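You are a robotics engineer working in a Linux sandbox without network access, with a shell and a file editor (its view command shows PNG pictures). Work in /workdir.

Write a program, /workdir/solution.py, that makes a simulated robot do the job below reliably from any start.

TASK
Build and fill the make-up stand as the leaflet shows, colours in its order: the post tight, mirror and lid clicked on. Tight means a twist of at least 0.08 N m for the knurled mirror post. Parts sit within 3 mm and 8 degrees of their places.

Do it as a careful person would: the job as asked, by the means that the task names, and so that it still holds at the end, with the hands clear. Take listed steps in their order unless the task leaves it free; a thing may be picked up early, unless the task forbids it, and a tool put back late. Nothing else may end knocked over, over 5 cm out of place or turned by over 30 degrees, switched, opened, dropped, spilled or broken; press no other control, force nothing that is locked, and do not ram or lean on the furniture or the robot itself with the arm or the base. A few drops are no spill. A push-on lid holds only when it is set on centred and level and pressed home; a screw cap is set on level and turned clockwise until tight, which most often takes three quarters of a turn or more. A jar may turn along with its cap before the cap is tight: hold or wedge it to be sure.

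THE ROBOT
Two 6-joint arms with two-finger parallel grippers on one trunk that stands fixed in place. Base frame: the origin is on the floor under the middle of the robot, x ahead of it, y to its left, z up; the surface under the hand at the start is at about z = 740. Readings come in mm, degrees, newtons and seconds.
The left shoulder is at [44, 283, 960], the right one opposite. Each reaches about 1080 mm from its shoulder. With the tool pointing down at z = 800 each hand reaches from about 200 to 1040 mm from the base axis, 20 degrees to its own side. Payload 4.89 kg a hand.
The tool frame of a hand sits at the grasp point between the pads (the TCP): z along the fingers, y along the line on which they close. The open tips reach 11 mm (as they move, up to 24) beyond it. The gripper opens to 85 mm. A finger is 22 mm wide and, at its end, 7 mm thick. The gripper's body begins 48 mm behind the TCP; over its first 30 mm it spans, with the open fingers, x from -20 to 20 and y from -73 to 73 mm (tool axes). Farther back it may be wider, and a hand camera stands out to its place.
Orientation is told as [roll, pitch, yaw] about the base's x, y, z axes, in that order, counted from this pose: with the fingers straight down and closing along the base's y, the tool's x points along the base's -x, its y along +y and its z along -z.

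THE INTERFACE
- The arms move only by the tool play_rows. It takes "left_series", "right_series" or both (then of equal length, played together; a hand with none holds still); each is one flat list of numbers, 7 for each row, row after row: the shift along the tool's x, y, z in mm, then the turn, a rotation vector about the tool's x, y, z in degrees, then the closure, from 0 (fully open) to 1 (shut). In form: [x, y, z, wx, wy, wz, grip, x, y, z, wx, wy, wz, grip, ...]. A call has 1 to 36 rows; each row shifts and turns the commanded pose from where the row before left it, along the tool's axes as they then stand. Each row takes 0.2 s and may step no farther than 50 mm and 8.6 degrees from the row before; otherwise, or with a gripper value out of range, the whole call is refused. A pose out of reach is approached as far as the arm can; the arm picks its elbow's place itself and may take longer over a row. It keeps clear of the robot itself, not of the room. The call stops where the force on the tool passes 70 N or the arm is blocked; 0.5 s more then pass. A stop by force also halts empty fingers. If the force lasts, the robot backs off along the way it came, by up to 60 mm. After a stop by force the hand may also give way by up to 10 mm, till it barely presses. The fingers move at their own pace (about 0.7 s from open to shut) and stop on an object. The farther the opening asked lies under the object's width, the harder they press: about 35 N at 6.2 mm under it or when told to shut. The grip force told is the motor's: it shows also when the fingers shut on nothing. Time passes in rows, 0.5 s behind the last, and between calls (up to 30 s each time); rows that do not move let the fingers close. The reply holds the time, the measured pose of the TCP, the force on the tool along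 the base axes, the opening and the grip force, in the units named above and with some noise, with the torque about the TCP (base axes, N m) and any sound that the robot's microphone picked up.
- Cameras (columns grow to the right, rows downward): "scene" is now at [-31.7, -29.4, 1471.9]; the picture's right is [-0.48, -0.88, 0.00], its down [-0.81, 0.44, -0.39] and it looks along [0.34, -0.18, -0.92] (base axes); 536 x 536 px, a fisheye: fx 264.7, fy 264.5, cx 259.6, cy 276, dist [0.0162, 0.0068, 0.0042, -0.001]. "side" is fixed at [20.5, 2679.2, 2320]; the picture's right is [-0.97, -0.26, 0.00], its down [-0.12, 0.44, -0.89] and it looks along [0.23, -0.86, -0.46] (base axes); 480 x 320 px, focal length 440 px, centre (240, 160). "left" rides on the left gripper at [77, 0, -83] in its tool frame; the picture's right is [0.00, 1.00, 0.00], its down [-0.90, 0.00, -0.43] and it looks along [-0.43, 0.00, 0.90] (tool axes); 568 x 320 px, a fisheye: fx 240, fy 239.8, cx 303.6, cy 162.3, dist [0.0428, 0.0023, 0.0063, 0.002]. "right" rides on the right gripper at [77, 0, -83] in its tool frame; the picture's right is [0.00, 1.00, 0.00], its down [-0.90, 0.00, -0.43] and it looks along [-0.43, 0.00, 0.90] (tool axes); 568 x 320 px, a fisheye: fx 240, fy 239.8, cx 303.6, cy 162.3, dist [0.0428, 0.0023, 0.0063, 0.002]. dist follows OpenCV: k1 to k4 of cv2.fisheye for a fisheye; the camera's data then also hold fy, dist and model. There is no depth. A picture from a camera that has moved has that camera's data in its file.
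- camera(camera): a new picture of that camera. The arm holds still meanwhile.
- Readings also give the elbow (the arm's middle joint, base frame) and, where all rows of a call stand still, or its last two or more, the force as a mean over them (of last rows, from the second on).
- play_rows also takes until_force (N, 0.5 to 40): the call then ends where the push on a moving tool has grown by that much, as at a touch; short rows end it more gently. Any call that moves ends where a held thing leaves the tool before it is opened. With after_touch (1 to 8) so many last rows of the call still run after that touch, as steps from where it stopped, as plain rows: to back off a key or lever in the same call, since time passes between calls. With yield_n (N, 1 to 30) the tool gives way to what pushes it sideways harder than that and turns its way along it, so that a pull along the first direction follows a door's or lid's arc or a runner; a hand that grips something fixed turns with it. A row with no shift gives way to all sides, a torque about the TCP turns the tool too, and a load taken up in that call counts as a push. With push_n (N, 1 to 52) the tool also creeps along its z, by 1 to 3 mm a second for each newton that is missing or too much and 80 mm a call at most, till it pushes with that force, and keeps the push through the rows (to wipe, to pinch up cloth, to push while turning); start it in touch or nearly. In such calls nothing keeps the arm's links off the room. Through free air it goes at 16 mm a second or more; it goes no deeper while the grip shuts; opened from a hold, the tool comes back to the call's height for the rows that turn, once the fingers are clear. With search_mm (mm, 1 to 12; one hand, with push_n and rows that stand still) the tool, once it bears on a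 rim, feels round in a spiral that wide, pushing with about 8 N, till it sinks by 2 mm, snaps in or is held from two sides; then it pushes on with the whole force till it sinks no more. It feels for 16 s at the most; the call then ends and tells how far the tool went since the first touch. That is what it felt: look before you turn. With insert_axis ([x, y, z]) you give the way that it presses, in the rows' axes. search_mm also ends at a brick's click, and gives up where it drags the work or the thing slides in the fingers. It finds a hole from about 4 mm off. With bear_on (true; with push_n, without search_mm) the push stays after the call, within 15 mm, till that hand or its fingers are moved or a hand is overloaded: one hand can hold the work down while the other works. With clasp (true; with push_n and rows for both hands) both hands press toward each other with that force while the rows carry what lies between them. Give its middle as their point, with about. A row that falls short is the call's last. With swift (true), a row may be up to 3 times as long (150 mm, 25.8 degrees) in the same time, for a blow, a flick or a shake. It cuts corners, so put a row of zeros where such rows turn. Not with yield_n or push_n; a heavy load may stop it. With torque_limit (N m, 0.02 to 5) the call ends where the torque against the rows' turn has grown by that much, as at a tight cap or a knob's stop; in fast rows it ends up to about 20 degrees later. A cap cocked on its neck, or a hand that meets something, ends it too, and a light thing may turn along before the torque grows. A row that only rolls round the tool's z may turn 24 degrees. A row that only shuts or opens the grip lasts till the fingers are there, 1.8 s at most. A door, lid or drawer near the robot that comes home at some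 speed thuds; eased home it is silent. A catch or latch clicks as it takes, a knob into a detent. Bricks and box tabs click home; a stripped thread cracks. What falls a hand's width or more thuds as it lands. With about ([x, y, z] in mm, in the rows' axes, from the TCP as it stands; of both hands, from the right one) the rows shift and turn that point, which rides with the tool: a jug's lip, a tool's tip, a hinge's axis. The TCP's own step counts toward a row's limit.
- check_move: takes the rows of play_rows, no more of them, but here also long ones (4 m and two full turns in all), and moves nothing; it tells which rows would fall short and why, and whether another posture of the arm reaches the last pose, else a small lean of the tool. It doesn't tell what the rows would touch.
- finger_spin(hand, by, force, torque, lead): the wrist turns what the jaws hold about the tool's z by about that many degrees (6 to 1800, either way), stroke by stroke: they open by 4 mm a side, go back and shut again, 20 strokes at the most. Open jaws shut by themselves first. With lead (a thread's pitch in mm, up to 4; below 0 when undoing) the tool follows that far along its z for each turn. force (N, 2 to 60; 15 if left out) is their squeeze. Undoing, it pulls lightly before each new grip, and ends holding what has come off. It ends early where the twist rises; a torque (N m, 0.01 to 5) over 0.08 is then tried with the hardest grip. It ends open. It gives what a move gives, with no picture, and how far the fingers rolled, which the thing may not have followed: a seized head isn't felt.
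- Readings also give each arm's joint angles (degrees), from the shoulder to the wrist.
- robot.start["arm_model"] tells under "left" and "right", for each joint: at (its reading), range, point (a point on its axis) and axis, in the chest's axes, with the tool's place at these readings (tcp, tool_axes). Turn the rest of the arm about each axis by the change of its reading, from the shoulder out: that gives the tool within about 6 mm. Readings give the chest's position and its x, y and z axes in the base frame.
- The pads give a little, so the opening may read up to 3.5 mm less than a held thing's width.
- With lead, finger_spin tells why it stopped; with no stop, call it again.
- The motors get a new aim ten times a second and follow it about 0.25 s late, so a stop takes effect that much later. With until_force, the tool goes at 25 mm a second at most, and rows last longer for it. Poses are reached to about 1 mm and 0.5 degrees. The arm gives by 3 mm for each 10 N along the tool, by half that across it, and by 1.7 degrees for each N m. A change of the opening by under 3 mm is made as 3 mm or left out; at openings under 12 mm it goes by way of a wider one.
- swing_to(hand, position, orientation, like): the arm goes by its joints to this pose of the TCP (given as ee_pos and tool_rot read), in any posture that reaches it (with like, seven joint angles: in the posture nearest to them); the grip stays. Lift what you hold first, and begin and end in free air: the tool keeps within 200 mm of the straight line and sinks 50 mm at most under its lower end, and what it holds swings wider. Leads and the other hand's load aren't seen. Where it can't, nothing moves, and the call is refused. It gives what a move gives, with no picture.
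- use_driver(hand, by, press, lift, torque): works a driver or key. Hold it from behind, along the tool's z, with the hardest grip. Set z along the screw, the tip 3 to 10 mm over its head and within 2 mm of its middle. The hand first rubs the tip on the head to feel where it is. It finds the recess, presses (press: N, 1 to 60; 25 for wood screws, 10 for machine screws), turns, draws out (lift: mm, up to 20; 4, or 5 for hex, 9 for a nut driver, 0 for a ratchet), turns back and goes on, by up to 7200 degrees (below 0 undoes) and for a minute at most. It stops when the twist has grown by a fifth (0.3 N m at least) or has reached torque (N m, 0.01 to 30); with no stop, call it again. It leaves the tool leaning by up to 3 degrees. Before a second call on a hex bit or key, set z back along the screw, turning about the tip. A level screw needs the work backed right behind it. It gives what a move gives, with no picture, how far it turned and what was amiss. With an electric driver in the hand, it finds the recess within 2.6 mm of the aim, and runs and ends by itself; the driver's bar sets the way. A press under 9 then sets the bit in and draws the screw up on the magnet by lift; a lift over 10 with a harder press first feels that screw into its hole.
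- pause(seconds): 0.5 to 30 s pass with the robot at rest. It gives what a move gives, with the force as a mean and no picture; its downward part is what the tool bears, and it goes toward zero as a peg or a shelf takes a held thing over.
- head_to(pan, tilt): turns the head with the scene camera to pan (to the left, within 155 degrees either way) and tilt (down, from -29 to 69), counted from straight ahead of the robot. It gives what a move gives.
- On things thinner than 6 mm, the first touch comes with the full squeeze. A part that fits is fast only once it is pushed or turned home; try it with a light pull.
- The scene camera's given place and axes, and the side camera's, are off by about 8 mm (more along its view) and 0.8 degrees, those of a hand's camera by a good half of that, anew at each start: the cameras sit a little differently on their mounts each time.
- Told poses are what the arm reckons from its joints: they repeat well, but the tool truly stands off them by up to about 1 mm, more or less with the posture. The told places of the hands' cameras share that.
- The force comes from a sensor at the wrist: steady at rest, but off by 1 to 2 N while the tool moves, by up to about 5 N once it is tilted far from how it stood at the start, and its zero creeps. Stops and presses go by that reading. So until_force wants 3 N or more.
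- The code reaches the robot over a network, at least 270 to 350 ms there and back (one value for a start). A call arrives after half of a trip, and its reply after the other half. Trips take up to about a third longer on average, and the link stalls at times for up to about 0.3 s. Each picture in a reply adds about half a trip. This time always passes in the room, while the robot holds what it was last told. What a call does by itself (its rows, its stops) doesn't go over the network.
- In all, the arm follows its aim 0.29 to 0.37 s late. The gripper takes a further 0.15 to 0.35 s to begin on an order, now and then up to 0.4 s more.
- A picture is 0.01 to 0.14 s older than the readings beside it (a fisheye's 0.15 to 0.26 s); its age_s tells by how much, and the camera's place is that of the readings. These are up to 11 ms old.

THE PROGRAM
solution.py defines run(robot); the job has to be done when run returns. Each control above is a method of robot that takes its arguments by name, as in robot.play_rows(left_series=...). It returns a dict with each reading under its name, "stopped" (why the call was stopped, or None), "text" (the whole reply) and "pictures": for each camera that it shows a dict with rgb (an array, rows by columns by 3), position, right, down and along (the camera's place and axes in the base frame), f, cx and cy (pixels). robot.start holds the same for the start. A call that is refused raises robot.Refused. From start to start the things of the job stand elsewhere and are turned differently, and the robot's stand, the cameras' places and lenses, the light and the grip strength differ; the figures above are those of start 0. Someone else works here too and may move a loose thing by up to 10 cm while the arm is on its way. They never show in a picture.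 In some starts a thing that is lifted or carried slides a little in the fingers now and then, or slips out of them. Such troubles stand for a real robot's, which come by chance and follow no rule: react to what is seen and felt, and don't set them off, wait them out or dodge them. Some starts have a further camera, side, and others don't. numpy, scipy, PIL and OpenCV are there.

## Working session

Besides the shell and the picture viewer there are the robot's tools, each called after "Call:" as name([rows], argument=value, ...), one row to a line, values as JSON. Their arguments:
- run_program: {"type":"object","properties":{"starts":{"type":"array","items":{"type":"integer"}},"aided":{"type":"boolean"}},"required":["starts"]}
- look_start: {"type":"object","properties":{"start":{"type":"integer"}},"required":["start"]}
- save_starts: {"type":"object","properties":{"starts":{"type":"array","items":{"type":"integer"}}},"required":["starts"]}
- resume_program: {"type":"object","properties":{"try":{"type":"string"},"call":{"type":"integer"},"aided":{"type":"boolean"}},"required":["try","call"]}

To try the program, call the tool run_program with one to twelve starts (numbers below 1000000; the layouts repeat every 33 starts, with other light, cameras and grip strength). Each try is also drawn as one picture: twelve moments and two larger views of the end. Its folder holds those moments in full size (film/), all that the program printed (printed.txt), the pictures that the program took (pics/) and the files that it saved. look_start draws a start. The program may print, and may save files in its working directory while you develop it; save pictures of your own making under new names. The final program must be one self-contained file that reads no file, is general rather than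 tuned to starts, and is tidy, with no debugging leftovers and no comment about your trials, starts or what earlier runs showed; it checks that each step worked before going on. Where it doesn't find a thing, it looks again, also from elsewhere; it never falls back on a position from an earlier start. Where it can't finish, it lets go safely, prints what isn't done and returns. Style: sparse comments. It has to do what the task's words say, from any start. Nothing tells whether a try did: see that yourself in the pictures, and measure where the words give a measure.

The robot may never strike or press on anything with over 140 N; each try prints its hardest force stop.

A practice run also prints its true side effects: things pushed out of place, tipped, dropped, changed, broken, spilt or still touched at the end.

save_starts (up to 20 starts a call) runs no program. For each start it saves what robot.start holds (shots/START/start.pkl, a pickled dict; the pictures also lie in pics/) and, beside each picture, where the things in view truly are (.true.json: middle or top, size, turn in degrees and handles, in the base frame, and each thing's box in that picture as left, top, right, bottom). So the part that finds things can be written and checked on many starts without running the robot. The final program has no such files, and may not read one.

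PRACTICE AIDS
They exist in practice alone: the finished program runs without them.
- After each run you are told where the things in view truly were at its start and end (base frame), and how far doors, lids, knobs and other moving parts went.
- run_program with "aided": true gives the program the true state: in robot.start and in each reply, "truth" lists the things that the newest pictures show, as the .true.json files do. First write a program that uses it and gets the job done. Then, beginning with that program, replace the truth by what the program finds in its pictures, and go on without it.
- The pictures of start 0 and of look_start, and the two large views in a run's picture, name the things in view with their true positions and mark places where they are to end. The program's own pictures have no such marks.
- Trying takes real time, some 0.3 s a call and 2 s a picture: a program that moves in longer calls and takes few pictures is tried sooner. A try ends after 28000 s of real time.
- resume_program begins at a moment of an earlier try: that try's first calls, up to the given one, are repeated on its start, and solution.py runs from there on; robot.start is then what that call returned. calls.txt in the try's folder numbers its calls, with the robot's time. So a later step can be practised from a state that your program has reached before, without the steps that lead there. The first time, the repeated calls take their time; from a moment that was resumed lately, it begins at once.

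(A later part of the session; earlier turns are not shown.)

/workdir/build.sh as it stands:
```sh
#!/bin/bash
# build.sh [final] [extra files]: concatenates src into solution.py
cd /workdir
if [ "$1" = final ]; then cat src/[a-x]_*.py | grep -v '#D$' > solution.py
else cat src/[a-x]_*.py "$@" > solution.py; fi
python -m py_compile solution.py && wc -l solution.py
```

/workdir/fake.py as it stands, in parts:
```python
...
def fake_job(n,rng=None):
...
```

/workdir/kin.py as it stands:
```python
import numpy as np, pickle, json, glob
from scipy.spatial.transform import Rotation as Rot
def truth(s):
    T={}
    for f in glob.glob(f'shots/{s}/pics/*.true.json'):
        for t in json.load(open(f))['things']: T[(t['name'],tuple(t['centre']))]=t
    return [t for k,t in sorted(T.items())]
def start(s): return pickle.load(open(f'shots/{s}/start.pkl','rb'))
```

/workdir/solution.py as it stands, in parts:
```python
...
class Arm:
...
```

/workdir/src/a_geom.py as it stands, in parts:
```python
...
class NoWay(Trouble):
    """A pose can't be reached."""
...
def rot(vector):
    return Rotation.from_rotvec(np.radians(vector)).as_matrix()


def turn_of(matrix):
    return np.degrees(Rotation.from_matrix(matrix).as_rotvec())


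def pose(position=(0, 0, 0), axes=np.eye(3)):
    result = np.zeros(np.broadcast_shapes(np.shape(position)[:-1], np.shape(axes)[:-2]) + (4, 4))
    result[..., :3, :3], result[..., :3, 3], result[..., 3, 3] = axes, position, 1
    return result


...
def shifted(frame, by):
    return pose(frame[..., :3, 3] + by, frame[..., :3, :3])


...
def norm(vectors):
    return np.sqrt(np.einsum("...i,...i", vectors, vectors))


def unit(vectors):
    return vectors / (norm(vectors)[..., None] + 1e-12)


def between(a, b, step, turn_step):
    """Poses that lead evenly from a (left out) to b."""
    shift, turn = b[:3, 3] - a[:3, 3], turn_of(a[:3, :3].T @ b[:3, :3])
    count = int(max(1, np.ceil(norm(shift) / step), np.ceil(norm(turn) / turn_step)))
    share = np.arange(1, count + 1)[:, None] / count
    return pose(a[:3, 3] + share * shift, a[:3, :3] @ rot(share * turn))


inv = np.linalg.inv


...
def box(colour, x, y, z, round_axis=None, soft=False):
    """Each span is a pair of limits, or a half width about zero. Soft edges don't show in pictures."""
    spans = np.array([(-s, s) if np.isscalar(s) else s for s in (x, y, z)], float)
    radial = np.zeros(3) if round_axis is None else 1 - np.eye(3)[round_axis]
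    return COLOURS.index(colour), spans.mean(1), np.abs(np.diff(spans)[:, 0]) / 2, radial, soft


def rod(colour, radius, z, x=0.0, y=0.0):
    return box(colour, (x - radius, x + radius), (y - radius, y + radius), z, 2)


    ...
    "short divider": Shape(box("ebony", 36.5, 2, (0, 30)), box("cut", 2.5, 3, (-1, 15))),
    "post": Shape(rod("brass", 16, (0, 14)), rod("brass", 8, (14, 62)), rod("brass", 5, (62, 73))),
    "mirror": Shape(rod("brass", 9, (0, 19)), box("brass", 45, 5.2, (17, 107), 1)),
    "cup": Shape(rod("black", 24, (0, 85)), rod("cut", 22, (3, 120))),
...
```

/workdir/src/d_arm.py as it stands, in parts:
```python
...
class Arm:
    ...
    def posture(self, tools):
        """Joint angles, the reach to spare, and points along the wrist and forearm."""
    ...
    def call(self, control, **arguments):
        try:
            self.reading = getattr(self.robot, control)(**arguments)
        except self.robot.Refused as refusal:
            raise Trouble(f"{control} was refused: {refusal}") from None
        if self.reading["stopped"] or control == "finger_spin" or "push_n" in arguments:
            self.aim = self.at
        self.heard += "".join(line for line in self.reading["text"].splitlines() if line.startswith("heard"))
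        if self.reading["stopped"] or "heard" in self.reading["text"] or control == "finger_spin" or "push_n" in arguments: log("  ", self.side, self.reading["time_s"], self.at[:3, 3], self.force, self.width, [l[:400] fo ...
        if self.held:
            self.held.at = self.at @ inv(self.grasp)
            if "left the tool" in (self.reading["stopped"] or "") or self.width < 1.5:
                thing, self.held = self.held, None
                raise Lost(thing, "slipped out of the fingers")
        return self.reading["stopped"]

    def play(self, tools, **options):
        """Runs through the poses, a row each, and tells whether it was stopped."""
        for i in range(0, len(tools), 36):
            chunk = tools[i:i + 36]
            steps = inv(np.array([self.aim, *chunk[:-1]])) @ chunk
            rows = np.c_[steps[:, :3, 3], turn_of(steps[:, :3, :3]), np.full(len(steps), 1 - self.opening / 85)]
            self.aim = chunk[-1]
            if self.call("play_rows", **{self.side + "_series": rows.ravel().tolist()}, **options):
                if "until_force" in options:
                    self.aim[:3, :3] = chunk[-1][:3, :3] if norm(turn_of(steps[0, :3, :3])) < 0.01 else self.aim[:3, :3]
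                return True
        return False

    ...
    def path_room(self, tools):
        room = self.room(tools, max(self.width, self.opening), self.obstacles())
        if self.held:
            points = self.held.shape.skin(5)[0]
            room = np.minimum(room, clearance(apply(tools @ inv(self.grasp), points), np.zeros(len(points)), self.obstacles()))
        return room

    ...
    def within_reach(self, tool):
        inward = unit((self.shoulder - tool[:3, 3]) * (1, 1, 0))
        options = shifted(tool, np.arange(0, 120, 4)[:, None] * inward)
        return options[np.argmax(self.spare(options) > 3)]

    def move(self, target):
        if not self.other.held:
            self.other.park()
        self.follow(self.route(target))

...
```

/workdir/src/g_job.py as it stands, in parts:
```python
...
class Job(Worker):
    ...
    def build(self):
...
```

```bash
cd /workdir; cat src/g_job.py; cat fake.py dev.py lg.sh allfake.sh
```

```text
# ---------------------------------------------------------------- the job

class Job(Worker):
    def take_stock(self):
        world, views = self.world, self.survey()
        world.table = Table(views)
        for carrier in world.base, world.rack:
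            world.locate(carrier, views)
            world.calibrate(views, (8, 5, 3, 2))
        ratings = {thing: world.locate(thing, views, RESTS[kind(thing)][:1])
                   for thing in world.things.values() if thing.at is None}
        world.calibrate(views, (4, 3, 2))
        log("table", world.table.__dict__)  #D
        self.lay_out(world.read_leaflet(views))
        for thing, rating in ratings.items():
            if rating < FOUND:
                self.find(thing)
        for arm in self.arms[::-1]:
            self.calibrate(arm)

    def lay_out(self, orders):
        """The parts' places, in the order of the leaflet's steps."""
        things, base = self.world.things, self.world.base
        seats = {"long divider": Seat(standing(0, FRAME_Y, 0, PLATE), base, 16)}
        for name, x in zip(("first", "second", "third"), (0, -36, 36)):
            seats[name + " short divider"] = Seat(standing(x, FRAME_Y, 90, PLATE), base, 30)
        seats["post"] = Seat(standing(0, STUD_Y, 0, PLATE), base, 10, 4)
        seats["mirror"] = Seat(standing(0, STUD_Y, 0, PLATE + 62.5), base, 13, 3)
        seats["cup"] = Seat(standing(-108, RING_Y, 0, PLATE), base, 6)
        seats["pot"] = Seat(standing(108, RING_Y, 0, PLATE), base, 6)
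        seats["lid"] = Seat(standing(0, 0, 0, 50), things["pot"], 5, 1.5)
        for row, y in ROWS.items():
            for hue, x in zip(orders[row], COLUMNS):
                seats[f"{hue} {row}"] = Seat(standing(x, y, 0, PLATE), base, 30)
        self.seats = {things[name]: seat for name, seat in seats.items()}

    @staticmethod
    def steepest(thing):
        return 5 if kind(thing) == "post" else 35

    def fittings(self):
        """For each part and grasp, the tool poses on the base that put it in among the parts before it."""
        base, fittings = self.world.base, {}
        stand = [Thing(base.name, base.shape, standing(0, 0))]
        for thing, seat in self.seats.items():
            at, fittings[thing] = stand[0 if seat.anchor is base else -1].at @ seat.offset, []
            for grasp in grasps_of(thing):
                if angle(grasp.tool[:3, 2], -Z) < self.steepest(thing) and grasp.cost < 1.2:
                    tools = at @ turns_of(thing) @ grasp.tool
                    points, radii = hand_points(round(grasp.width + LEAVE_GAP))
                    clear = clearance(apply(tools, points), radii, stand) > 1.5
                    fittings[thing].append((grasp, inv(stand[0].at) @ tools[clear]))
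            stand.append(Thing(thing.name, thing.shape, at))
        return fittings

    def fitters(self, thing):
        """The arms that can reach a part's place."""
        tools = self.world.base.at @ np.concatenate([tools for _, tools in self.fittings[thing]])
        return [arm for arm in self.arms if effort(arm, tools).min() < np.inf]

    def make_room(self, carrier, needs):
        for _ in range(6):
            site, blockers = best_site(self.world, self.arms, carrier, needs)
            if np.allclose(site, carrier.at):
                return
            way = [Thing(carrier.name, carrier.shape, at) for at in between(carrier.at, site, 30, 10)]
            for blocker in blockers:
                self.restage(blocker, self.arms, keep_out=way)
            self.slide(carrier, site)

    def arrange(self, parts):
        """Slides the rack and the base, where that is needed, to where the arms can work on them."""
        world, arms = self.world, self.arms
        racked = [thing for thing in parts if world.carrier.get(thing) is world.rack]
        if racked:
            before = world.rack.at
            self.make_room(world.rack, [(inv(world.rack.at) @ thing.at @ np.concatenate(
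                [turns_of(thing) @ grasp.tool for grasp, _ in self.fittings[thing]]), dict.fromkeys(arms, 0)) for thing in racked])
            if self.rack_home is None and not np.allclose(before, world.rack.at):
                self.rack_home = before
        needs = []
        for thing in parts:
            ways = {arm: [tools for grasp, tools in self.fittings[thing]
                          if hold_costs(arm, thing, thing.at, grasp, ENTER_GAP).min() < np.inf] for arm in arms}
            if thing in racked and any(ways.values()):
                taker = max(arms, key=lambda arm: len(ways[arm]))
                needs.append((np.concatenate(ways[taker]), {taker: 0, taker.other: np.inf}))
            else:
                needs.append((np.concatenate([tools for _, tools in self.fittings[thing]]),
                              {arm: 0 if ways[arm] else 3 for arm in arms}))
        self.make_room(world.base, needs)

    def stagings(self, thing, users, keep_out, tilts):
        yaws = {0: (0,)} if len(turns_of(thing)) > 2 else {}
        for spot, tilt in itertools.product(itertools.islice(free_spots(self.world, thing, users, keep_out), 6), tilts):
            for yaw in yaws.get(tilt, range(0, 360 if tilt else 180, 45)):
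                yield resting(thing, spot, yaw, tilt)

    def put_down(self, arm):
        """Frees a hand by setting what it holds on the table."""
        thing = arm.held
        for tilts in (0,), RESTS[kind(thing)]:
            for at in self.stagings(thing, self.fitters(thing) or self.arms, (), tilts):
                with contextlib.suppress(NoWay):
                    return self.place(arm, Seat(at))
        raise Trouble(f"there is no place to put the {thing.name} down")

    def restage(self, thing, users, goal=None, keep_out=()):
        """Moves a thing to where, and turns it to how, one of the users can take it on to the goal."""
        def onward(at):
            return goal is None or plan(users, thing, at, goal, self.steepest(thing))

        def carry(at):
            way = plan(self.arms, thing, thing.at, at)
            if way:
                self.pick(thing, way)
                self.place(way.arm, Seat(at))
            return way

        upright = [at for at in itertools.islice(filter(onward, self.stagings(thing, users, keep_out, (0,))), 4)]
        if any(map(carry, upright)):
            return
        if upright and len(turns_of(thing)) > 2 and kind(thing) != "lid":
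            for at in self.stagings(thing, users, keep_out, (max(RESTS[kind(thing)][:2]),)):
                if plan(self.arms, thing, at, upright[0]) and carry(at):
                    return
        for at, giver in itertools.product([goal][:goal is not None] + upright[:1], self.arms):
            handover = plan_handover(giver, thing, at, self.steepest(thing))
            if handover:
                self.hand_over(thing, *handover)
                return None if goal is not None else self.place(giver.other, Seat(at))
        raise NoWay(f"the {thing.name} can't be taken")

    def clear_around(self, thing):
        """Moves the nearest loose thing away from a part or from its place."""
        world, spots = self.world, np.array([thing.centre, self.seats[thing].at[:3, 3]])
        loose = world.scene(thing, world.base, world.rack, *world.carrier)
        keep_out = [Thing("spot", Shape(rod("table", 90, (0, 1))), standing(*spot[:2])) for spot in spots]
        for other in sorted(loose, key=lambda other: other.distance(spots).min()):
            if other.distance(spots).min() < 110:
                with contextlib.suppress(NoWay):
                    return self.restage(other, self.arms, keep_out=keep_out)
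        raise Trouble(f"the {thing.name} can't be taken")

    def advance(self, thing, parts):
        """Takes one step towards having a part in its place, and tells whether it is there."""
        seat, arm = self.seats[thing], self.holder()
        if arm and (arm.held is not thing or self.failures % 3 == 2):
            return self.put_down(arm)
        if not arm:
            way = plan(self.arms, thing, thing.at, seat.at, self.steepest(thing))
            if not way:
                racked = self.world.carrier.get(thing) is self.world.rack
                if racked or not self.fitters(thing):
                    self.arrange(parts)
                    if plan(self.arms, thing, thing.at, seat.at, self.steepest(thing)):
                        return False
                    if racked:
                        return self.clear_around(thing)
                try:
                    return self.restage(thing, self.fitters(thing), seat.at)
                except NoWay:
                    return self.put_down(self.holder()) if self.holder() else self.clear_around(thing)
            self.pick(thing, way)
            arm = way.arm
        try:
            self.place(arm, seat, self.steepest(thing))
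        except NoWay:
            return self.put_down(arm)
        return self.seated(arm, thing, seat)

    def seated(self, arm, thing, seat):
        world, view = self.world, arm.look()
        self.track(view, world.base)
        rating = world.refine(thing, [view], SETTLED, (4, 3, 2))
        off = inv(seat.at) @ thing.at
        log("  seated", thing.name, round(rating, 2), off[:3, 3], round(angle(off[:3, 2], Z), 1))  #D
        return True

    def build(self):
        self.rack_home = None
        self.take_stock()
        parts = list(self.seats)
        self.arrange(parts)
        while parts:
            self.failures = 0
            for _ in range(12):
                try:
                    if self.advance(parts[0], parts):
                        break
                except Lost as loss:
                    log("LOST", loss)  #D
                    self.find(loss.thing, True)
                except Trouble as trouble:
                    log("TROUBLE", trouble)  #D
                    self.failures += 1
                    for arm in self.arms:
                        if arm.aim[2, 3] < TABLE + 200:
                            arm.back_off(30)
            else:
                raise Trouble(f"the {parts[0].name} is not in its place")
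            parts.pop(0)
        for arm in self.arms:
            arm.park()


def run(robot):
    job = Job(robot)
    try:
        job.build()
    except Trouble as trouble:
        print("Not done:", trouble)
"""Kinematic stand-in for the robot: checks planning on all layouts without pictures."""
import dev
from dev import *
import traceback
class Fake:
    class Refused(Exception): pass
    def __init__(s):
        s.T={'left':tool_pose((607,222,1090)),'right':tool_pose((657,-242,1006))};s.w={'left':85.,'right':85.};s.t=0;s.start=s.reply();s.job=None
    def reply(s,stopped=None):
        r={'time_s':round(s.t,1),'stopped':stopped,'text':'heard: snap\ntorque asked for'}
        for h in SIDES:
            r[h+'_ee_pos']=s.T[h][:3,3].copy();r[h+'_tool_rot']=Rotation.from_matrix(s.T[h][:3,:3]@DOWN).as_euler('xyz',degrees=True);r[h+'_width']=s.w[h];r[h+'_force']=[0,0,0];r[h+'_mean force']=[0,0,0]
        return r
    def play_rows(s,**k):
        for h in SIDES:
            if h+'_series' in k:
                R=np.reshape(k[h+'_series'],(-1,7))
                assert len(R)<=36
                for r in R:
                    if norm(r[:3])>50 or norm(r[3:6])>8.6 and (norm(r[3:5])>1e-6 or abs(r[5])>24): raise s.Refused(str(r))
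                    s.T[h]=s.T[h]@pose(r[:3],rot(r[3:6]));s.t+=.2
                    a=[a for a in s.job.arms if a.side==h][0]
                    if a.spare(s.T[h][None])[0]<0: print('OUT OF REACH',h,s.T[h][:3,3])
                o=85*(1-R[-1,6]);s.w[h]=o if o>=s.w[h] or len(R)>1 and not a.held else (s.w[h] if a.held else max(o+7 if o>0 else s.w[h]-14,0))
        s.t+=.9
        return s.reply()
    def finger_spin(s,**k): return s.reply()
def fake_job(n,rng=None):
    f=Fake();J=Job(f);f.job=J;W=J.world;rng=np.random.default_rng(n)
    T={t.name:t for t in true_things(n)}
    W.table=Table.__new__(Table);W.table.front,W.table.left,W.table.right=567,650,-650
    W.put(W.base,T['base'].at);W.put(W.rack,T['rack'].at)
    W.fixtures=[Thing('leaflet',LEAFLET,pose((1075,-60,740),rot(-90*Z)@rot(60*X))),Thing("carton", CARTON, standing(Table.BACK + 5, 0))]
    for t in truth(n):
        if 'post' in t['name']:
            p=W.things['post'];a=rot(rng.uniform(0,360)*Z)@rot(98*X);p.at=Floor([]).settle(p.shape.skin(2)[0],pose(np.array(t['centre'])-a@p.shape.centre,a)[None])[0]
    for k,t in W.things.items():
        if t.at is None and k in T: t.at=T[k].at
    for t in W.things.values():
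        while t.at is None:
            p=np.array([rng.uniform(640,1000),rng.uniform(-520,300),750])
            if min(o.distance(p[None])[0] for o in W.scene()+W.fixtures)>55: t.at=standing(*p[:2])
    J.lay_out({r:HUES for r in ROWS});J.take_stock=lambda:0;J.track=lambda *a:0;J.sight=lambda *a:0;J.seated=lambda *a:True
    for a in J.arms: a.look=lambda:0
    return f,J
if __name__=='__main__':
    L=[]
    for n in map(int,sys.argv[2:]):
        dev.log=(lambda *a:print(*a) if not str(a[0]).startswith(('  ','{')) and len(a)>1 else 0) if sys.argv[1]=='v' else (lambda *a:L.append(a))
        L.clear();f,J=fake_job(n);t0=time.time()
        try: J.build();res='ok'
        except Trouble as e: res=str(e)
        print(n,res,'sim',round(f.t),'cpu',round(time.time()-t0),'picks',sum(a[0]=='pick' for a in L),[a[1:] for a in L if a[0]=='site' and a[3] is not None and (np.any(a[3][0]) or a[3][1])],{str(a[1]) for a in L if a[0]=='TROUBLE'},flush=True)
import pickle,glob,json,sys,time
exec(''.join(open(f).read() for f in sorted(glob.glob('/workdir/src/[a-x]_*.py'))))
from mont import mont
from kin import truth
np.set_printoptions(precision=2,suppress=True,linewidth=170)
TEX=pickle.load(open('/workdir/texcal.pkl','rb'))
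def mount_of(x): return pose(x[:3],rot(x[3:6]))
def loadview(f,hand,mount):
    d=pickle.load(open(f,'rb'));r=d['r']
    return View(d['p'],mount,pose(r[hand+'_ee_pos'],Rotation.from_euler('xyz',r[hand+'_tool_rot'],degrees=True).as_matrix()@DOWN),r[hand+'_width'])
def survey(s,cal=True,names='s0 s1 s2 s3'):
    V=[]
    for h in SIDES:
        m=mount_of(TEX[s,h]) if cal else np.eye(4)
        V+=[loadview(f'runs/006_start{s}/{h}_{n}.pkl',h,m) for n in names.split()]
    return V
def true_things(s):
    out=[]
    for t in truth(s):
        n=t['name'];k={'bamboo stand base':'base','black brush cup':'cup','teal cotton pot':'pot'}.get(n,n.replace(' nail',''))
        if k in SHAPES: out.append(Thing(k,SHAPES[k],standing(*t['centre'][:2],t['yaw'],748 if 'divider' in k else 740)))
        if k=='long divider':
            r=out[-1].at@pose((0,-65,-8));out+=[Thing('rack',SHAPES['rack'],r),Thing('mirror',SHAPES['mirror'],r@standing(55,-30,90,8))]
    return out
def overlay(v,things,k=2,hand=True):
    im=cv2.resize(np.clip(v.image*175,0,255).astype(np.uint8),None,fx=k,fy=k,interpolation=cv2.INTER_CUBIC)
    things=[t for t in things if t.at is not None]+[v.hand]
    for t in things[:None if hand else -1]:
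        P=apply(t.at,t.shape.outline(apply(inv(t.at),v.eye))[0])[::2]
        d=cast(things,v.eye,unit(P-v.eye))[0];uv=v.project(P[d>norm(P-v.eye)-2]);uv=uv[v.inside(uv)]
        uv=np.round((uv+.5)*k-.5).astype(int);im[uv[:,1],uv[:,0]]=(0,255,0) if t is not v.hand else (0,200,255)
    return im
def crop(im,v,p,r,k=2):
    c=((v.project(np.asarray(p,float))+.5)*k).astype(int);r=int(r*k);im=np.pad(im,((r,r),(r,r),(0,0)));c=np.clip(c,0,np.array(im.shape[1::-1])-2*r);return im[c[1]:c[1]+2*r,c[0]:c[0]+2*r]
def log(*w): print(*w)
def first_look(V):
    W=World();R={};W.table=Table(V)
    for t in (W.base,W.rack):
        R[t.name]=W.locate(t,V);W.calibrate(V,(8,5,3,2))
    for t in W.things.values():
        if t.at is None: R[t.name]=W.locate(t,V,RESTS[kind(t)][:1])
    W.calibrate(V,(4,3,2))
    return W,R
def looks(run):
    L=[]
    with open(f'/workdir/runs/{run}/looks.pkl','rb') as f:
        while 1:
            try: L.append(pickle.load(f))
            except EOFError: return L
def view_of(d,mount=None):
    v=View.__new__(View);v.told=d['told'];v.mount=d['mount'].copy() if mount is None else mount;v.focal,v.middle,v.dist=d['lens'];v.hand=Thing('hand',hand_shape(round(d['width'])),d['tool']);v.raw=cv2.imdecode(d['jpg'],1);v.limit=np.array(v.raw.shape[1::-1])-1;return v
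def world_of(d,front=567):
    W=World();W.carrier={}
    for n,a in d['things'].items(): W.things[n].at=a
    for t in W.scene():
        for c in (W.base,W.rack):
            if t not in (W.base,W.rack) and c.at is not None and footprint_gaps(c,c.at,t.centre[None])[0]==0: W.carrier[t]=c
    W.table=Table.__new__(Table);W.table.front,W.table.left,W.table.right=front,650,-650
    return W
def flip(im): return im[::-1,::-1]
#!/bin/bash
# lg.sh run from to : compact log
grep -vE "^(left_|right_|chest|head pan|time_s|fingers rolled|strokes|stopped: )" runs/$1/log.txt | sed "s/; the commanded pose is now the measured one//; s/the left tool went since the first touch/went/; s/the right tool went since the first touch/went/; s/stopped in row [0-9]* (\(left\|right\) hand): //; s/it sank and bears again, or is held from two sides/SANK/; s/  */ /g" | awk -v a="$2" -v b="$3" 'BEGIN{on=(a=="")} !on&&$0~a{on=1} on&&b!=""&&$0~b&&n>0{exit} on{print;n++}' | grep -v "${4:-^ settle}" | cut -c1-250
cd /workdir; (python fake.py q $(seq ${1:-0} 2 ${2:-32}) > /tmp/f0.txt 2>&1 &  python fake.py q $(seq $((${1:-0}+1)) 2 ${2:-32}) > /tmp/f1.txt 2>&1; wait); cat /tmp/f0.txt /tmp/f1.txt | sort -n | sed 's/array//g; s/set()//' | cut -c1-230
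```

```bash
cd /workdir; for s in 9 21 19; do echo "== $s"; timeout 280 python fake.py v $s 2>&1 | cut -c1-170 | awk '/post/||/TROUBLE/||/site/||/hando/||/sim/' | head -24; done
```

```text
== 9
site rack 1.2 (array([0., 0.]), 0) []
site base 8.0 (array([0., 0.]), 0) []
pick post left 11.0 tilt 49 yaw -137 [967.27 102.24 767.19]
pick post left 11.0 tilt 49 yaw -137 [967.27 102.24 767.19]
TROUBLE the post can't be taken
pick post left 11.0 tilt 49 yaw -137 [967.27 102.24 767.19]
TROUBLE the post can't be taken
pick post left 11.0 tilt 49 yaw -137 [967.27 102.24 767.19]
TROUBLE the post can't be taken
pick post left 11.0 tilt 49 yaw -137 [967.27 102.24 767.19]
TROUBLE the post can't be taken
pick post left 11.0 tilt 49 yaw -137 [967.27 102.24 767.19]
TROUBLE the post can't be taken
pick post left 11.0 tilt 49 yaw -137 [967.27 102.24 767.19]
TROUBLE the post can't be taken
pick post left 11.0 tilt 49 yaw -137 [967.27 102.24 767.19]
TROUBLE the post can't be taken
pick post left 11.0 tilt 49 yaw -137 [967.27 102.24 767.19]
TROUBLE the post can't be taken
pick post left 11.0 tilt 49 yaw -137 [967.27 102.24 767.19]
TROUBLE the post can't be taken
pick post left 11.0 tilt 49 yaw -137 [967.27 102.24 767.19]
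TROUBLE the post can't be taken
pick post left 11.0 tilt 49 yaw -137 [967.27 102.24 767.19]
== 21
site rack 1.2 (array([0., 0.]), 0) []
site base 8.8 (array([0., 0.]), 0) []
pick post right 11.8 tilt 38 yaw 11 [831.62  -0.84 770.26]
place post right 7.2 yaw -75 [840.   0. 740.]
pick post right 1.3 tilt 0 yaw 15 [840.     0.   796.24]
TROUBLE the right arm finds no clear way
pick post right 1.3 tilt 0 yaw 15 [840.     0.   796.24]
TROUBLE the right arm finds no clear way
pick post right 1.3 tilt 0 yaw 15 [840.     0.   796.24]
TROUBLE the right arm finds no clear way
pick post right 1.3 tilt 0 yaw 15 [840.     0.   796.24]
TROUBLE the right arm finds no clear way
pick post right 1.3 tilt 0 yaw 15 [840.     0.   796.24]
TROUBLE the right arm finds no clear way
pick post right 1.3 tilt 0 yaw 15 [840.     0.   796.24]
TROUBLE the right arm finds no clear way
pick post right 1.3 tilt 0 yaw 15 [840.     0.   796.24]
TROUBLE the right arm finds no clear way
pick post right 1.3 tilt 0 yaw 15 [840.     0.   796.24]
TROUBLE the right arm finds no clear way
pick post right 1.3 tilt 0 yaw 15 [840.     0.   796.24]
TROUBLE the right arm finds no clear way
pick post right 1.3 tilt 0 yaw 15 [840.     0.   796.24]
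TROUBLE the right arm finds no clear way
== 19
site rack 1.3 (array([0., 0.]), 0) []
site base 16.3 (array([0., 0.]), 0) []
pick post right 2.9 tilt 0 yaw 61 [626.61 207.78 773.19]
place post right 1.6 yaw -90 [700.   176.14 757.79]
pick post right 10.4 tilt 49 yaw -90 [700.   117.01 767.19]
place post right 4.5 yaw 75 [720. 140. 740.]
TROUBLE play_rows was refused: [ 0.2   0.77  0.23  4.05 -4.38 -6.83  0.88]
19 the right arm fell short sim 262 cpu 12 picks 0 [] set()
```

```bash
cd /workdir; ./build.sh; echo built
```

```text
1635 solution.py
built
```

```bash
cd /workdir; cat > /tmp/dbg.py <<'E'
import sys; sys.path.insert(0,'/workdir')
from fake import *
n=int(sys.argv[1])
dev.log=lambda *a:None
f,J=fake_job(n)
orig=Arm.route
def route(self,target):
    try: return orig(self,target)
    except NoWay:
        print('start',self.aim[:3,3],self.aim[:3,2],self.posture(self.aim[None])[:2],self.width,self.opening)
        print('target',target[:3,3],target[:3,2],self.posture(target[None])[:2])
        print('ends',self.path_room(np.array([self.aim,target])))
        start=self.aim;turn = turn_of(target[:3, :3] @ start[:3, :3].T)[2]
        for rise in (0,50,100):
            height = max(start[2, 3], target[2, 3]) + rise
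            corners = [self.within_reach(shifted(end, (height - end[2, 3]) * Z)) for end in (start,target)]
            for spin in (turn, turn - 360 * np.sign(turn)):
                unspun = pose(corners[1][:3, 3], rot(-spin * Z) @ corners[1][:3, :3])
                count = max(len(between(corners[0], unspun, 45, 5.5)), int(abs(spin) / 6) + 1)
                share = np.arange(1, count + 1)[:, None] / count
                across = pose(corners[0][:3, 3] + share * (unspun - corners[0])[:3, 3], rot(share * spin * Z) @ corners[0][:3, :3] @ rot(share * turn_of(corners[0][:3, :3].T @ unspun[:3, :3])))
                j,s,_=self.posture(across);print(rise,round(spin),'spare',s.round()[::3],'room',self.path_room(across).round()[::3]);
                if rise==0: print(j[::3].round())
        sys.exit()
Arm.route=route
J.build()
E
python /tmp/dbg.py 9; python /tmp/dbg.py 21
```

```text
start [791.93  14.74 833.17] [-0.  0. -1.] (array([[-19.76,  56.18,  51.85, 108.04,  90.  ,  16.76]]), array([82.08])) 10.999999999999998 31
target [967.27 102.24 803.73] [ 0.55  0.52 -0.66] (array([[ -21.14,   79.82,   27.56,  133.79,  132.9 , -126.11]]), array([23.48]))
ends [25.   24.68]
0 -124 spare [ 67.  18. -99. -99. -99. -99.   3.] room [25. 25. 25. 25. 25. 25. 25.]
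[[ -19.   59.   47.  103.   90.   10.]
 [ -19.   69.   24.   84.   92.  -10.]
 [ -19.   81.    0.   67.   99.  -27.]
 [ -20.   82.    0.   66.  107.  -44.]
 [ -21.   83.    0.   70.  118.  -61.]
 [ -22.   85.    0.   80.  127.  -81.]
 [ -22.   84.   10.  105.  133. -107.]]
0 236 spare [ 74.  54.  42.  39.  46.  61.  82. 103. 120. 126. -99. 102.  68.  24.] room [25. 25. 25. 25. 25. 25. 25. 25. 25. 25. 25. 25. 25. 25.]
[[ -19.   57.   49.  105.   90.   22.]
 [ -18.   61.   42.   99.   87.   38.]
 [ -16.   63.   37.   94.   84.   53.]
 [ -14.   64.   35.   94.   79.   67.]
 [ -12.   63.   38.   99.   74.   83.]
 [ -11.   61.   45.  108.   70.   99.]
 [ -10.   59.   52.  120.   68.  116.]
 [  -9.   57.   58.  133.   69.  134.]
 [ -10.   57.   63.  146.   74.  152.]
 [ -11.   58.   65.  156.   82.  169.]
 [ -14.   60.   63.  161.   93. -175.]
 [ -17.   63.   58.  160.  106. -160.]
 [ -19.   68.   47.  151.  120. -144.]
 [ -21.   77.   28.  132.  133. -126.]]
50 -124 spare [ 57.   9. -99. -99. -99. -99. -99.] room [25. 25. 25. 25. 25. 25. 25.]
50 236 spare [ 65.  45.  32.  29.  37.  53.  75.  98. 115. 123. -99. 100.  68.  24.] room [25. 25. 25. 25. 25. 25. 25. 25. 25. 25. 25. 25. 25. 25.]
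100 -124 spare [ 44. -99. -99. -99. -99. -99. -99.] room [25. 25. 25. 25. 25. 25. 25.]
100 236 spare [ 52.  32.  20.  17.  25.  42.  65.  88. 107. 117. -99.  96.  64.  20.] room [25. 25. 25. 25. 25. 25. 25. 25. 25. 25. 25. 25. 25. 25.]
start [845.21 -19.44 830.62] [-0.22  0.84 -0.5 ] (array([[ 4.34, 67.18, 44.18, 93.59, 31.67, 69.37]]), array([59.87])) 24.0 31
target [840.     0.   852.24] [ 0.  0. -1.] (array([[19.6 , 65.3 , 31.06, 96.35, 90.  ,  4.6 ]]), array([29.77]))
ends [10.88 18.93]
0 81 spare [ 34. -99. -99. -99.  12.] room [20. 16. 15. 16. 18.]
[[ 5. 69. 33. 81. 37. 63.]
 [ 9. 82.  0. 57. 54. 50.]
 [13. 81.  0. 59. 69. 39.]
 [17. 80.  0. 65. 81. 26.]
 [19. 70. 20. 86. 89. 11.]]
0 -279 spare [ 85. 139. 171. 187. 187. -99. 143. 109.  72.  37.   9. -99. -99. -99.   7.  24.] room [20. 17. 16. 15. 14. 14. 14. 15. 15. 16. 17. 17. 17. 17. 18. 19.]
[[   4.   62.   53.  107.   32.   81.]
 [   5.   58.   68.  144.   37.  113.]
 [   8.   55.   76.  165.   50.  136.]
 [  12.   53.   79.  174.   65.  154.]
 [  16.   52.   79.  174.   81.  169.]
 [  20.   53.   76.  167.   95. -175.]
 [  23.   54.   69.  155.  107. -158.]
 [  25.   57.   60.  139.  113. -138.]
 [  26.   60.   48.  121.  116. -119.]
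 [  26.   66.   34.  103.  114. -100.]
 [  25.   73.   17.   86.  110.  -82.]
 [  23.   80.    0.   73.  105.  -66.]
 [  22.   80.    0.   71.   99.  -50.]
 [  21.   80.    0.   72.   95.  -34.]
 [  20.   73.   15.   83.   91.  -18.]
 [  20.   67.   28.   93.   90.   -1.]]
50 81 spare [ 28. -99. -99. -99.   2.] room [25. 25. 25. 25. 25.]
50 -279 spare [ 81. 138. 170. 186. 185. -99. 139. 103.  64.  28. -99. -99. -99. -99. -99.  14.] room [25. 25. 25. 25. 25. 25. 25. 25. 25. 25. 25. 25. 25. 25. 25. 25.]
100 81 spare [ 19. -99. -99. -99. -99.] room [25. 25. 25. 25. 25.]
100 -279 spare [ 74. 132. 165. 181. 179. -99. 131.  94.  54.  17. -99. -99. -99. -99. -99.   1.] room [25. 25. 25. 25. 25. 25. 25. 25. 25. 25. 25. 25. 25. 25. 25. 25.]
```

```bash
cd /workdir; python - <<'E'
import re
p='src/a_geom.py';s=open(p).read()
s=s.replace('''inv = np.linalg.inv
''','''def through(start, poses, step, turn_step):
    return np.concatenate([between(a, b, step, turn_step) for a, b in zip([start, *poses], poses)])


inv = np.linalg.inv
''')
s=s.replace('rod("brass", 8, (14, 62)), rod("brass", 5, (62, 73))','rod("brass", 8.5, (14, 62)), rod("brass", 5, (62, 73.5))')
s=s.replace('box("brass", 45, 5.2, (17, 107), 1)','box("brass", 45, 6, (17, 107), 1)')
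open(p,'w').write(s)
p='src/d_arm.py';s=open(p).read()
a=s.index('    def route(');b=s.index('    def move(')
s=s[:a]+'''    def sweep(self, start, end, spin):
        """Poses from start to end that turn about the vertical by spin, drawn in where they would be out of reach."""
        unspun = pose(end[:3, 3], rot(-spin * Z) @ end[:3, :3])
        count = max(len(between(start, unspun, 25 if self.held else 45, 5.5)), int(abs(spin) / 6) + 1)
        share = np.arange(1, count + 1)[:, None] / count
        tools = pose(start[:3, 3] + share * (unspun - start)[:3, 3],
                     rot(share * spin * Z) @ start[:3, :3] @ rot(share * turn_of(start[:3, :3].T @ unspun[:3, :3])))
        return np.concatenate([self.within_reach(tools[:-1]), tools[-1:]])

    def route(self, target):
        """The lowest clear way to a pose: up, across and down."""
        start = self.aim
        ends = self.path_room(np.array([start, target]))
        turn = turn_of(target[:3, :3] @ start[:3, :3].T)[2]
        for margin, rise in itertools.product((12, 4), (None, 0, 15, 30, 50, 75, 100, 140, 190)):
            corners = np.array([start, target])
            if rise is not None:
                corners = self.within_reach(shifted(corners, (corners[:, 2, 3].max() + rise - corners[:, 2, 3, None]) * Z))
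            for spin in (turn, turn - 360 * np.sign(turn)):
                up, down = (between(a, b, 22, 8)[:None if norm((a - b)[:3, 3]) > 0.1 else 0]
                            for a, b in ((start, corners[0]), (corners[1], target)))
                tools = np.concatenate([up, self.sweep(*corners, spin), down])
                joints, spare, _ = self.posture(np.concatenate([start[None], tools]))
                if spare[2:].min(initial=9) > 1 and np.abs(np.diff(joints[:, 5])).max() < 90:
                    dense = through(start, tools, 14, 8)
                    need = np.min([np.full(len(dense), margin)] + [
                        room - 1.5 + 0.3 * np.maximum(norm((dense - end)[:, :2, 3]) - 5, 0)
                        for room, end in zip(ends, (start, target))], 0)
                    if (self.path_room(dense) >= need).all():
                        return tools
                    break
        raise NoWay(f"the {self.side} arm finds no clear way")

    def within_reach(self, tools):
        inward = unit((self.shoulder - tools[..., :3, 3]) * (1, 1, 0))
        options = shifted(tools[..., None, :, :], np.arange(0, 160, 4)[:, None] * inward[..., None, :])
        return shifted(tools, 4 * np.argmax(self.spare(options) > 3, -1)[..., None] * inward)

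'''+s[b:]
s=s.replace('''        for i in range(0, len(tools), 36):
            chunk = tools[i:i + 36]
''','''        tools = through(self.aim, tools, 48, 8.4)
        for i in range(0, len(tools), 36):
            chunk = tools[i:i + 36]
''')
s=s.replace('''        except self.robot.Refused as refusal:
''','''        except self.robot.Refused as refusal:
            self.aim = self.at
''')
open(p,'w').write(s)
E
timeout 550 ./allfake.sh
```

```text
0 ok sim 662 cpu 18 picks 19 [('base', 18.9, (([-60., -15.]), -15), [])] 
1 ok sim 639 cpu 19 picks 19 [('base', 20.8, (([-45.,   0.]), -45), [])] 
2 ok sim 710 cpu 15 picks 20 [('rack', 11.2, (([-30.,   0.]), 0), []), ('base', 15.8, (([-30.,  15.]), 15), [])] 
3 ok sim 647 cpu 11 picks 18 [] 
4 ok sim 674 cpu 11 picks 19 [] 
5 ok sim 660 cpu 9 picks 19 [] 
6 ok sim 632 cpu 20 picks 19 [('base', 24.1, (([-105.,  -15.]), 0), [])] 
7 ok sim 661 cpu 33 picks 20 [('base', 33.2, (([-120.,   45.]), 45), ['cup'])] 
8 ok sim 724 cpu 15 picks 21 [] 
9 ok sim 628 cpu 9 picks 19 [] 
10 ok sim 639 cpu 10 picks 19 [('rack', 10.3, (([-30.,   0.]), 0), [])] 
11 ok sim 626 cpu 9 picks 18 [] 
12 ok sim 622 cpu 9 picks 18 [] 
13 ok sim 644 cpu 17 picks 20 [('rack', 12.4, (([-45.,  15.]), 0), []), ('base', 19.1, (([-75., -30.]), -30), [])] 
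14 ok sim 642 cpu 10 picks 18 [] 
15 ok sim 602 cpu 8 picks 18 [] 
16 ok sim 667 cpu 11 picks 20 [('rack', 11.2, (([-30.,   0.]), 0), [])] 
17 ok sim 649 cpu 11 picks 19 [] 
18 ok sim 689 cpu 14 picks 20 [] {'the left arm finds no clear way'}
19 the pot is not in its place sim 583 cpu 20 picks 21 [] 
20 ok sim 619 cpu 10 picks 18 [] 
21 ok sim 641 cpu 10 picks 18 [] 
22 ok sim 620 cpu 10 picks 18 [] 
23 ok sim 661 cpu 24 picks 20 [('base', 22.8, (([-60.,  15.]), -15), [])] 
24 ok sim 610 cpu 9 picks 18 [] 
25 ok sim 634 cpu 22 picks 19 [('base', 22.6, (([-45.,  15.]), -15), [])] 
26 ok sim 662 cpu 15 picks 19 [('base', 16.4, (([-45., -15.]), 15), [])] 
27 ok sim 684 cpu 21 picks 20 [('base', 21.1, (([-45., -15.]), 30), [])] 
28 ok sim 634 cpu 16 picks 19 [('base', 18.3, (([-60.,   0.]), -15), [])] 
29 ok sim 658 cpu 17 picks 19 [('base', 18.3, (([-45.,   0.]), 30), [])] 
30 the post is not in its place sim 263 cpu 93 picks 6 [('base', 18.3, (([-60.,   0.]), -30), [])] {"the post can't be taken"}
31 ok sim 624 cpu 9 picks 18 [] 
32 ok sim 674 cpu 11 picks 18 [] 
```

```bash
cd /workdir; ./build.sh; (timeout 200 python fake.py v 19 2>&1 | cut -c1-170 | grep -E "pot|TROUBLE|site|hando|sim|cup" | head -14) & (timeout 200 python fake.py v 30 2>&1 | cut -c1-170 | grep -E "post|TROUBLE|site|hando|sim" | head -12); wait
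```

```text
1645 solution.py
site rack 1.3 (array([0., 0.]), 0) []
site base 16.3 (array([0., 0.]), 0) []
pick cup left 1.4 tilt 0 yaw -6 [699.   253.   817.35]
place cup left 0.7 yaw -10 [725.83 -18.35 754.  ]
pick pot right 1.4 tilt 0 yaw -4 [ 767.   -418.    787.35]
place pot right 0.7 yaw 0 [ 660. -160.  740.]
pick pot left 7.0 tilt 30 yaw -30 [ 655.09 -157.16  785.83]
place pot left 4.4 yaw -85 [928.81  55.53 754.  ]
place pot left 2.7 yaw -30 [ 660. -160.  740.]
pick pot left 7.0 tilt 30 yaw -30 [ 655.09 -157.16  785.83]
place pot left 4.4 yaw -85 [928.81  55.53 754.  ]
place pot left 2.7 yaw -30 [ 660. -160.  740.]
pick pot left 7.0 tilt 30 yaw -30 [ 655.09 -157.16  785.83]
place pot left 4.4 yaw -85 [928.81  55.53 754.  ]
site rack 1.1 (array([0., 0.]), 0) []
site base 18.3 (array([-60.,   0.]), -30) []
site base 6.8 (array([0., 0.]), 0) []
TROUBLE the post can't be taken
TROUBLE the post can't be taken
TROUBLE the post can't be taken
TROUBLE the post can't be taken
TROUBLE the post can't be taken
TROUBLE the post can't be taken
TROUBLE the post can't be taken
TROUBLE the post can't be taken
TROUBLE the post can't be taken
```

Call:
run_program(starts=[0,13,4])

```text
start 0: the program ran to its end; ended at 1201 s after 530 calls; force stops 0; side effects: none; picture: runs/009_start0/film.png
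truly, at the start (base frame, mm): bamboo stand base middle [867.0, -53.0, 755.0], turned -141.0 degrees; long divider middle [971.0, 280.0, 763.0], turned -66.0 degrees; short divider middle [914.0, 298.0, 763.0], turned -66.0 degrees; short divider middle [873.0, 279.0, 763.0], turned -66.0 degrees; short divider middle [834.0, 261.0, 763.0], turned -66.0 degrees; black brush cup middle [658.0, 57.0, 783.0], turned 36.0 degrees; teal cotton pot middle [941.0, -292.0, 768.0], turned 58.0 degrees; red lipstick middle [705.0, -545.0, 776.0], turned -131.0 degrees; red nail polish middle [661.0, -154.0, 776.0], turned 49.0 degrees; orange lipstick middle [746.0, -319.0, 776.0], turned 25.0 degrees; orange nail polish middle [694.0, -375.0, 776.0], turned -120.0 degrees; pink lipstick middle [965.0, -366.0, 776.0], turned -14.0 degrees; pink nail polish middle [662.0, -302.0, 776.0], turned -86.0 degrees; purple lipstick middle [694.0, -471.0, 776.0], turned -140.0 degrees; purple nail polish middle [657.0, -213.0, 776.0], turned 22.0 degrees; knurled mirror post middle [732.0, 172.0, 751.0], turned 101.0 degrees
truly, at the end (base frame, mm): bamboo stand base middle [797.0, -38.0, 755.0], turned -97.0 degrees; long divider middle [768.0, -34.0, 769.0], turned -97.0 degrees; short divider middle [768.0, -34.0, 769.0], turned -7.0 degrees; short divider middle [772.0, 1.0, 769.0], turned -7.0 degrees; short divider middle [763.0, -70.0, 769.0], turned -7.0 degrees; black brush cup middle [850.0, 64.0, 796.0], turned 4.0 degrees; teal cotton pot middle [823.0, -151.0, 781.0], turned 119.0 degrees; red lipstick middle [755.0, 21.0, 790.0], turned -111.0 degrees; red nail polish middle [791.0, 18.0, 790.0], turned 78.0 degrees; orange lipstick middle [751.0, -14.0, 790.0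], turned -24.0 degrees; orange nail polish middle [788.0, -19.0, 790.0], turned -123.0 degrees; pink lipstick middle [746.0, -49.0, 790.0], turned -65.0 degrees; pink nail polish middle [784.0, -55.0, 790.0], turned -97.0 degrees; purple lipstick middle [743.0, -84.0, 790.0], turned -172.0 degrees; purple nail polish middle [779.0, -91.0, 790.0], turned 69.0 degrees; knurled mirror post middle [847.0, -44.0, 791.0], turned 136.0 degrees

start 13: the program ran to its end; ended at 463 s after 206 calls; force stops 0; side effects: mstand post is still touched; picture: runs/009_start13/film.png
truly, at the start (base frame, mm): bamboo stand base middle [889.0, -16.0, 755.0], turned -40.0 degrees; long divider middle [1000.0, 236.0, 763.0], turned -103.0 degrees; short divider middle [965.0, 285.0, 763.0], turned -103.0 degrees; short divider middle [921.0, 295.0, 763.0], turned -103.0 degrees; short divider middle [879.0, 304.0, 763.0], turned -103.0 degrees; black brush cup middle [677.0, 100.0, 783.0], turned -112.0 degrees; teal cotton pot middle [701.0, -230.0, 768.0], turned -175.0 degrees; red lipstick middle [627.0, -245.0, 776.0], turned 98.0 degrees; red nail polish middle [644.0, -162.0, 776.0], turned 41.0 degrees; orange lipstick middle [772.0, -210.0, 776.0], turned 133.0 degrees; orange nail polish middle [648.0, -381.0, 776.0], turned -131.0 degrees; pink lipstick middle [719.0, -300.0, 776.0], turned -5.0 degrees; pink nail polish middle [666.0, -304.0, 776.0], turned 129.0 degrees; purple lipstick middle [840.0, -233.0, 776.0], turned 167.0 degrees; purple nail polish middle [865.0, -455.0, 776.0], turned 29.0 degrees; knurled mirror post middle [709.0, 237.0, 751.0], turned -94.0 degrees
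truly, at the end (base frame, mm): bamboo stand base middle [809.0, -48.0, 755.0], turned -71.0 degrees; long divider middle [781.0, -57.0, 769.0], turned 109.0 degrees; short divider middle [781.0, -57.0, 769.0], turned -161.0 degrees; short divider middle [770.0, -23.0, 769.0], turned -161.0 degrees; short divider middle [793.0, -91.0, 769.0], turned -161.0 degrees; black brush cup middle [677.0, 100.0, 783.0], turned -112.0 degrees; teal cotton pot middle [701.0, -230.0, 768.0], turned -175.0 degrees; red lipstick middle [627.0, -245.0, 776.0], turned 98.0 degrees; red nail polish middle [644.0, -162.0, 776.0], turned 41.0 degrees; orange lipstick middle [772.0, -210.0, 776.0], turned 133.0 degrees; orange nail polish middle [648.0, -381.0, 776.0], turned -131.0 degrees; pink lipstick middle [719.0, -300.0, 776.0], turned -5.0 degrees; pink nail polish middle [666.0, -304.0, 776.0], turned 129.0 degrees; purple lipstick middle [840.0, -233.0, 776.0], turned 167.0 degrees; purple nail polish middle [865.0, -455.0, 776.0], turned 29.0 degrees; knurled mirror post middle [664.0, 219.0, 880.0], turned 159.0 degrees
Not done: the right arm fell short

start 4: the program ran to its end; ended at 1442 s after 670 calls; force stops 0; side effects: none; picture: runs/009_start4/film.png
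truly, at the start (base frame, mm): bamboo stand base middle [809.0, -67.0, 755.0], turned -169.0 degrees; long divider middle [941.0, 288.0, 763.0], turned -70.0 degrees; short divider middle [885.0, 310.0, 763.0], turned -70.0 degrees; short divider middle [843.0, 295.0, 763.0], turned -70.0 degrees; short divider middle [802.0, 280.0, 763.0], turned -70.0 degrees; black brush cup middle [642.0, 370.0, 783.0], turned -110.0 degrees; teal cotton pot middle [701.0, -234.0, 768.0], turned -65.0 degrees; red lipstick middle [704.0, -364.0, 776.0], turned -164.0 degrees; red nail polish middle [788.0, -208.0, 776.0], turned -157.0 degrees; orange lipstick middle [606.0, -93.0, 776.0], turned -20.0 degrees; orange nail polish middle [1008.0, -342.0, 776.0], turned -171.0 degrees; pink lipstick middle [874.0, -347.0, 776.0], turned 8.0 degrees; pink nail polish middle [829.0, -447.0, 776.0], turned 60.0 degrees; purple lipstick middle [628.0, 166.0, 776.0], turned -78.0 degrees; purple nail polish middle [821.0, -293.0, 776.0], turned 5.0 degrees; knurled mirror post middle [686.0, 97.0, 751.0], turned -79.0 degrees
truly, at the end (base frame, mm): bamboo stand base middle [799.0, -59.0, 755.0], turned -168.0 degrees; long divider middle [794.0, -30.0, 769.0], turned 12.0 degrees; short divider middle [793.0, -30.0, 769.0], turned -78.0 degrees; short divider middle [829.0, -23.0, 769.0], turned -78.0 degrees; short divider middle [758.0, -38.0, 769.0], turned -78.0 degrees; black brush cup middle [914.0, -76.0, 796.0], turned 164.0 degrees; teal cotton pot middle [701.0, -121.0, 781.0], turned -59.0 degrees; red lipstick middle [842.0, -1.0, 790.0], turned -149.0 degrees; red nail polish middle [850.0, -35.0, 790.0], turned 129.0 degrees; orange lipstick middle [806.0,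 -9.0, 790.0], turned -23.0 degrees; orange nail polish middle [815.0, -45.0, 790.0], turned 110.0 degrees; pink lipstick middle [771.0, -18.0, 790.0], turned 69.0 degrees; pink nail polish middle [780.0, -52.0, 790.0], turned -3.0 degrees; purple lipstick middle [736.0, -23.0, 790.0], turned -94.0 degrees; purple nail polish middle [743.0, -57.0, 790.0], turned -14.0 degrees; knurled mirror post middle [810.0, -108.0, 791.0], turned -171.0 degrees
```

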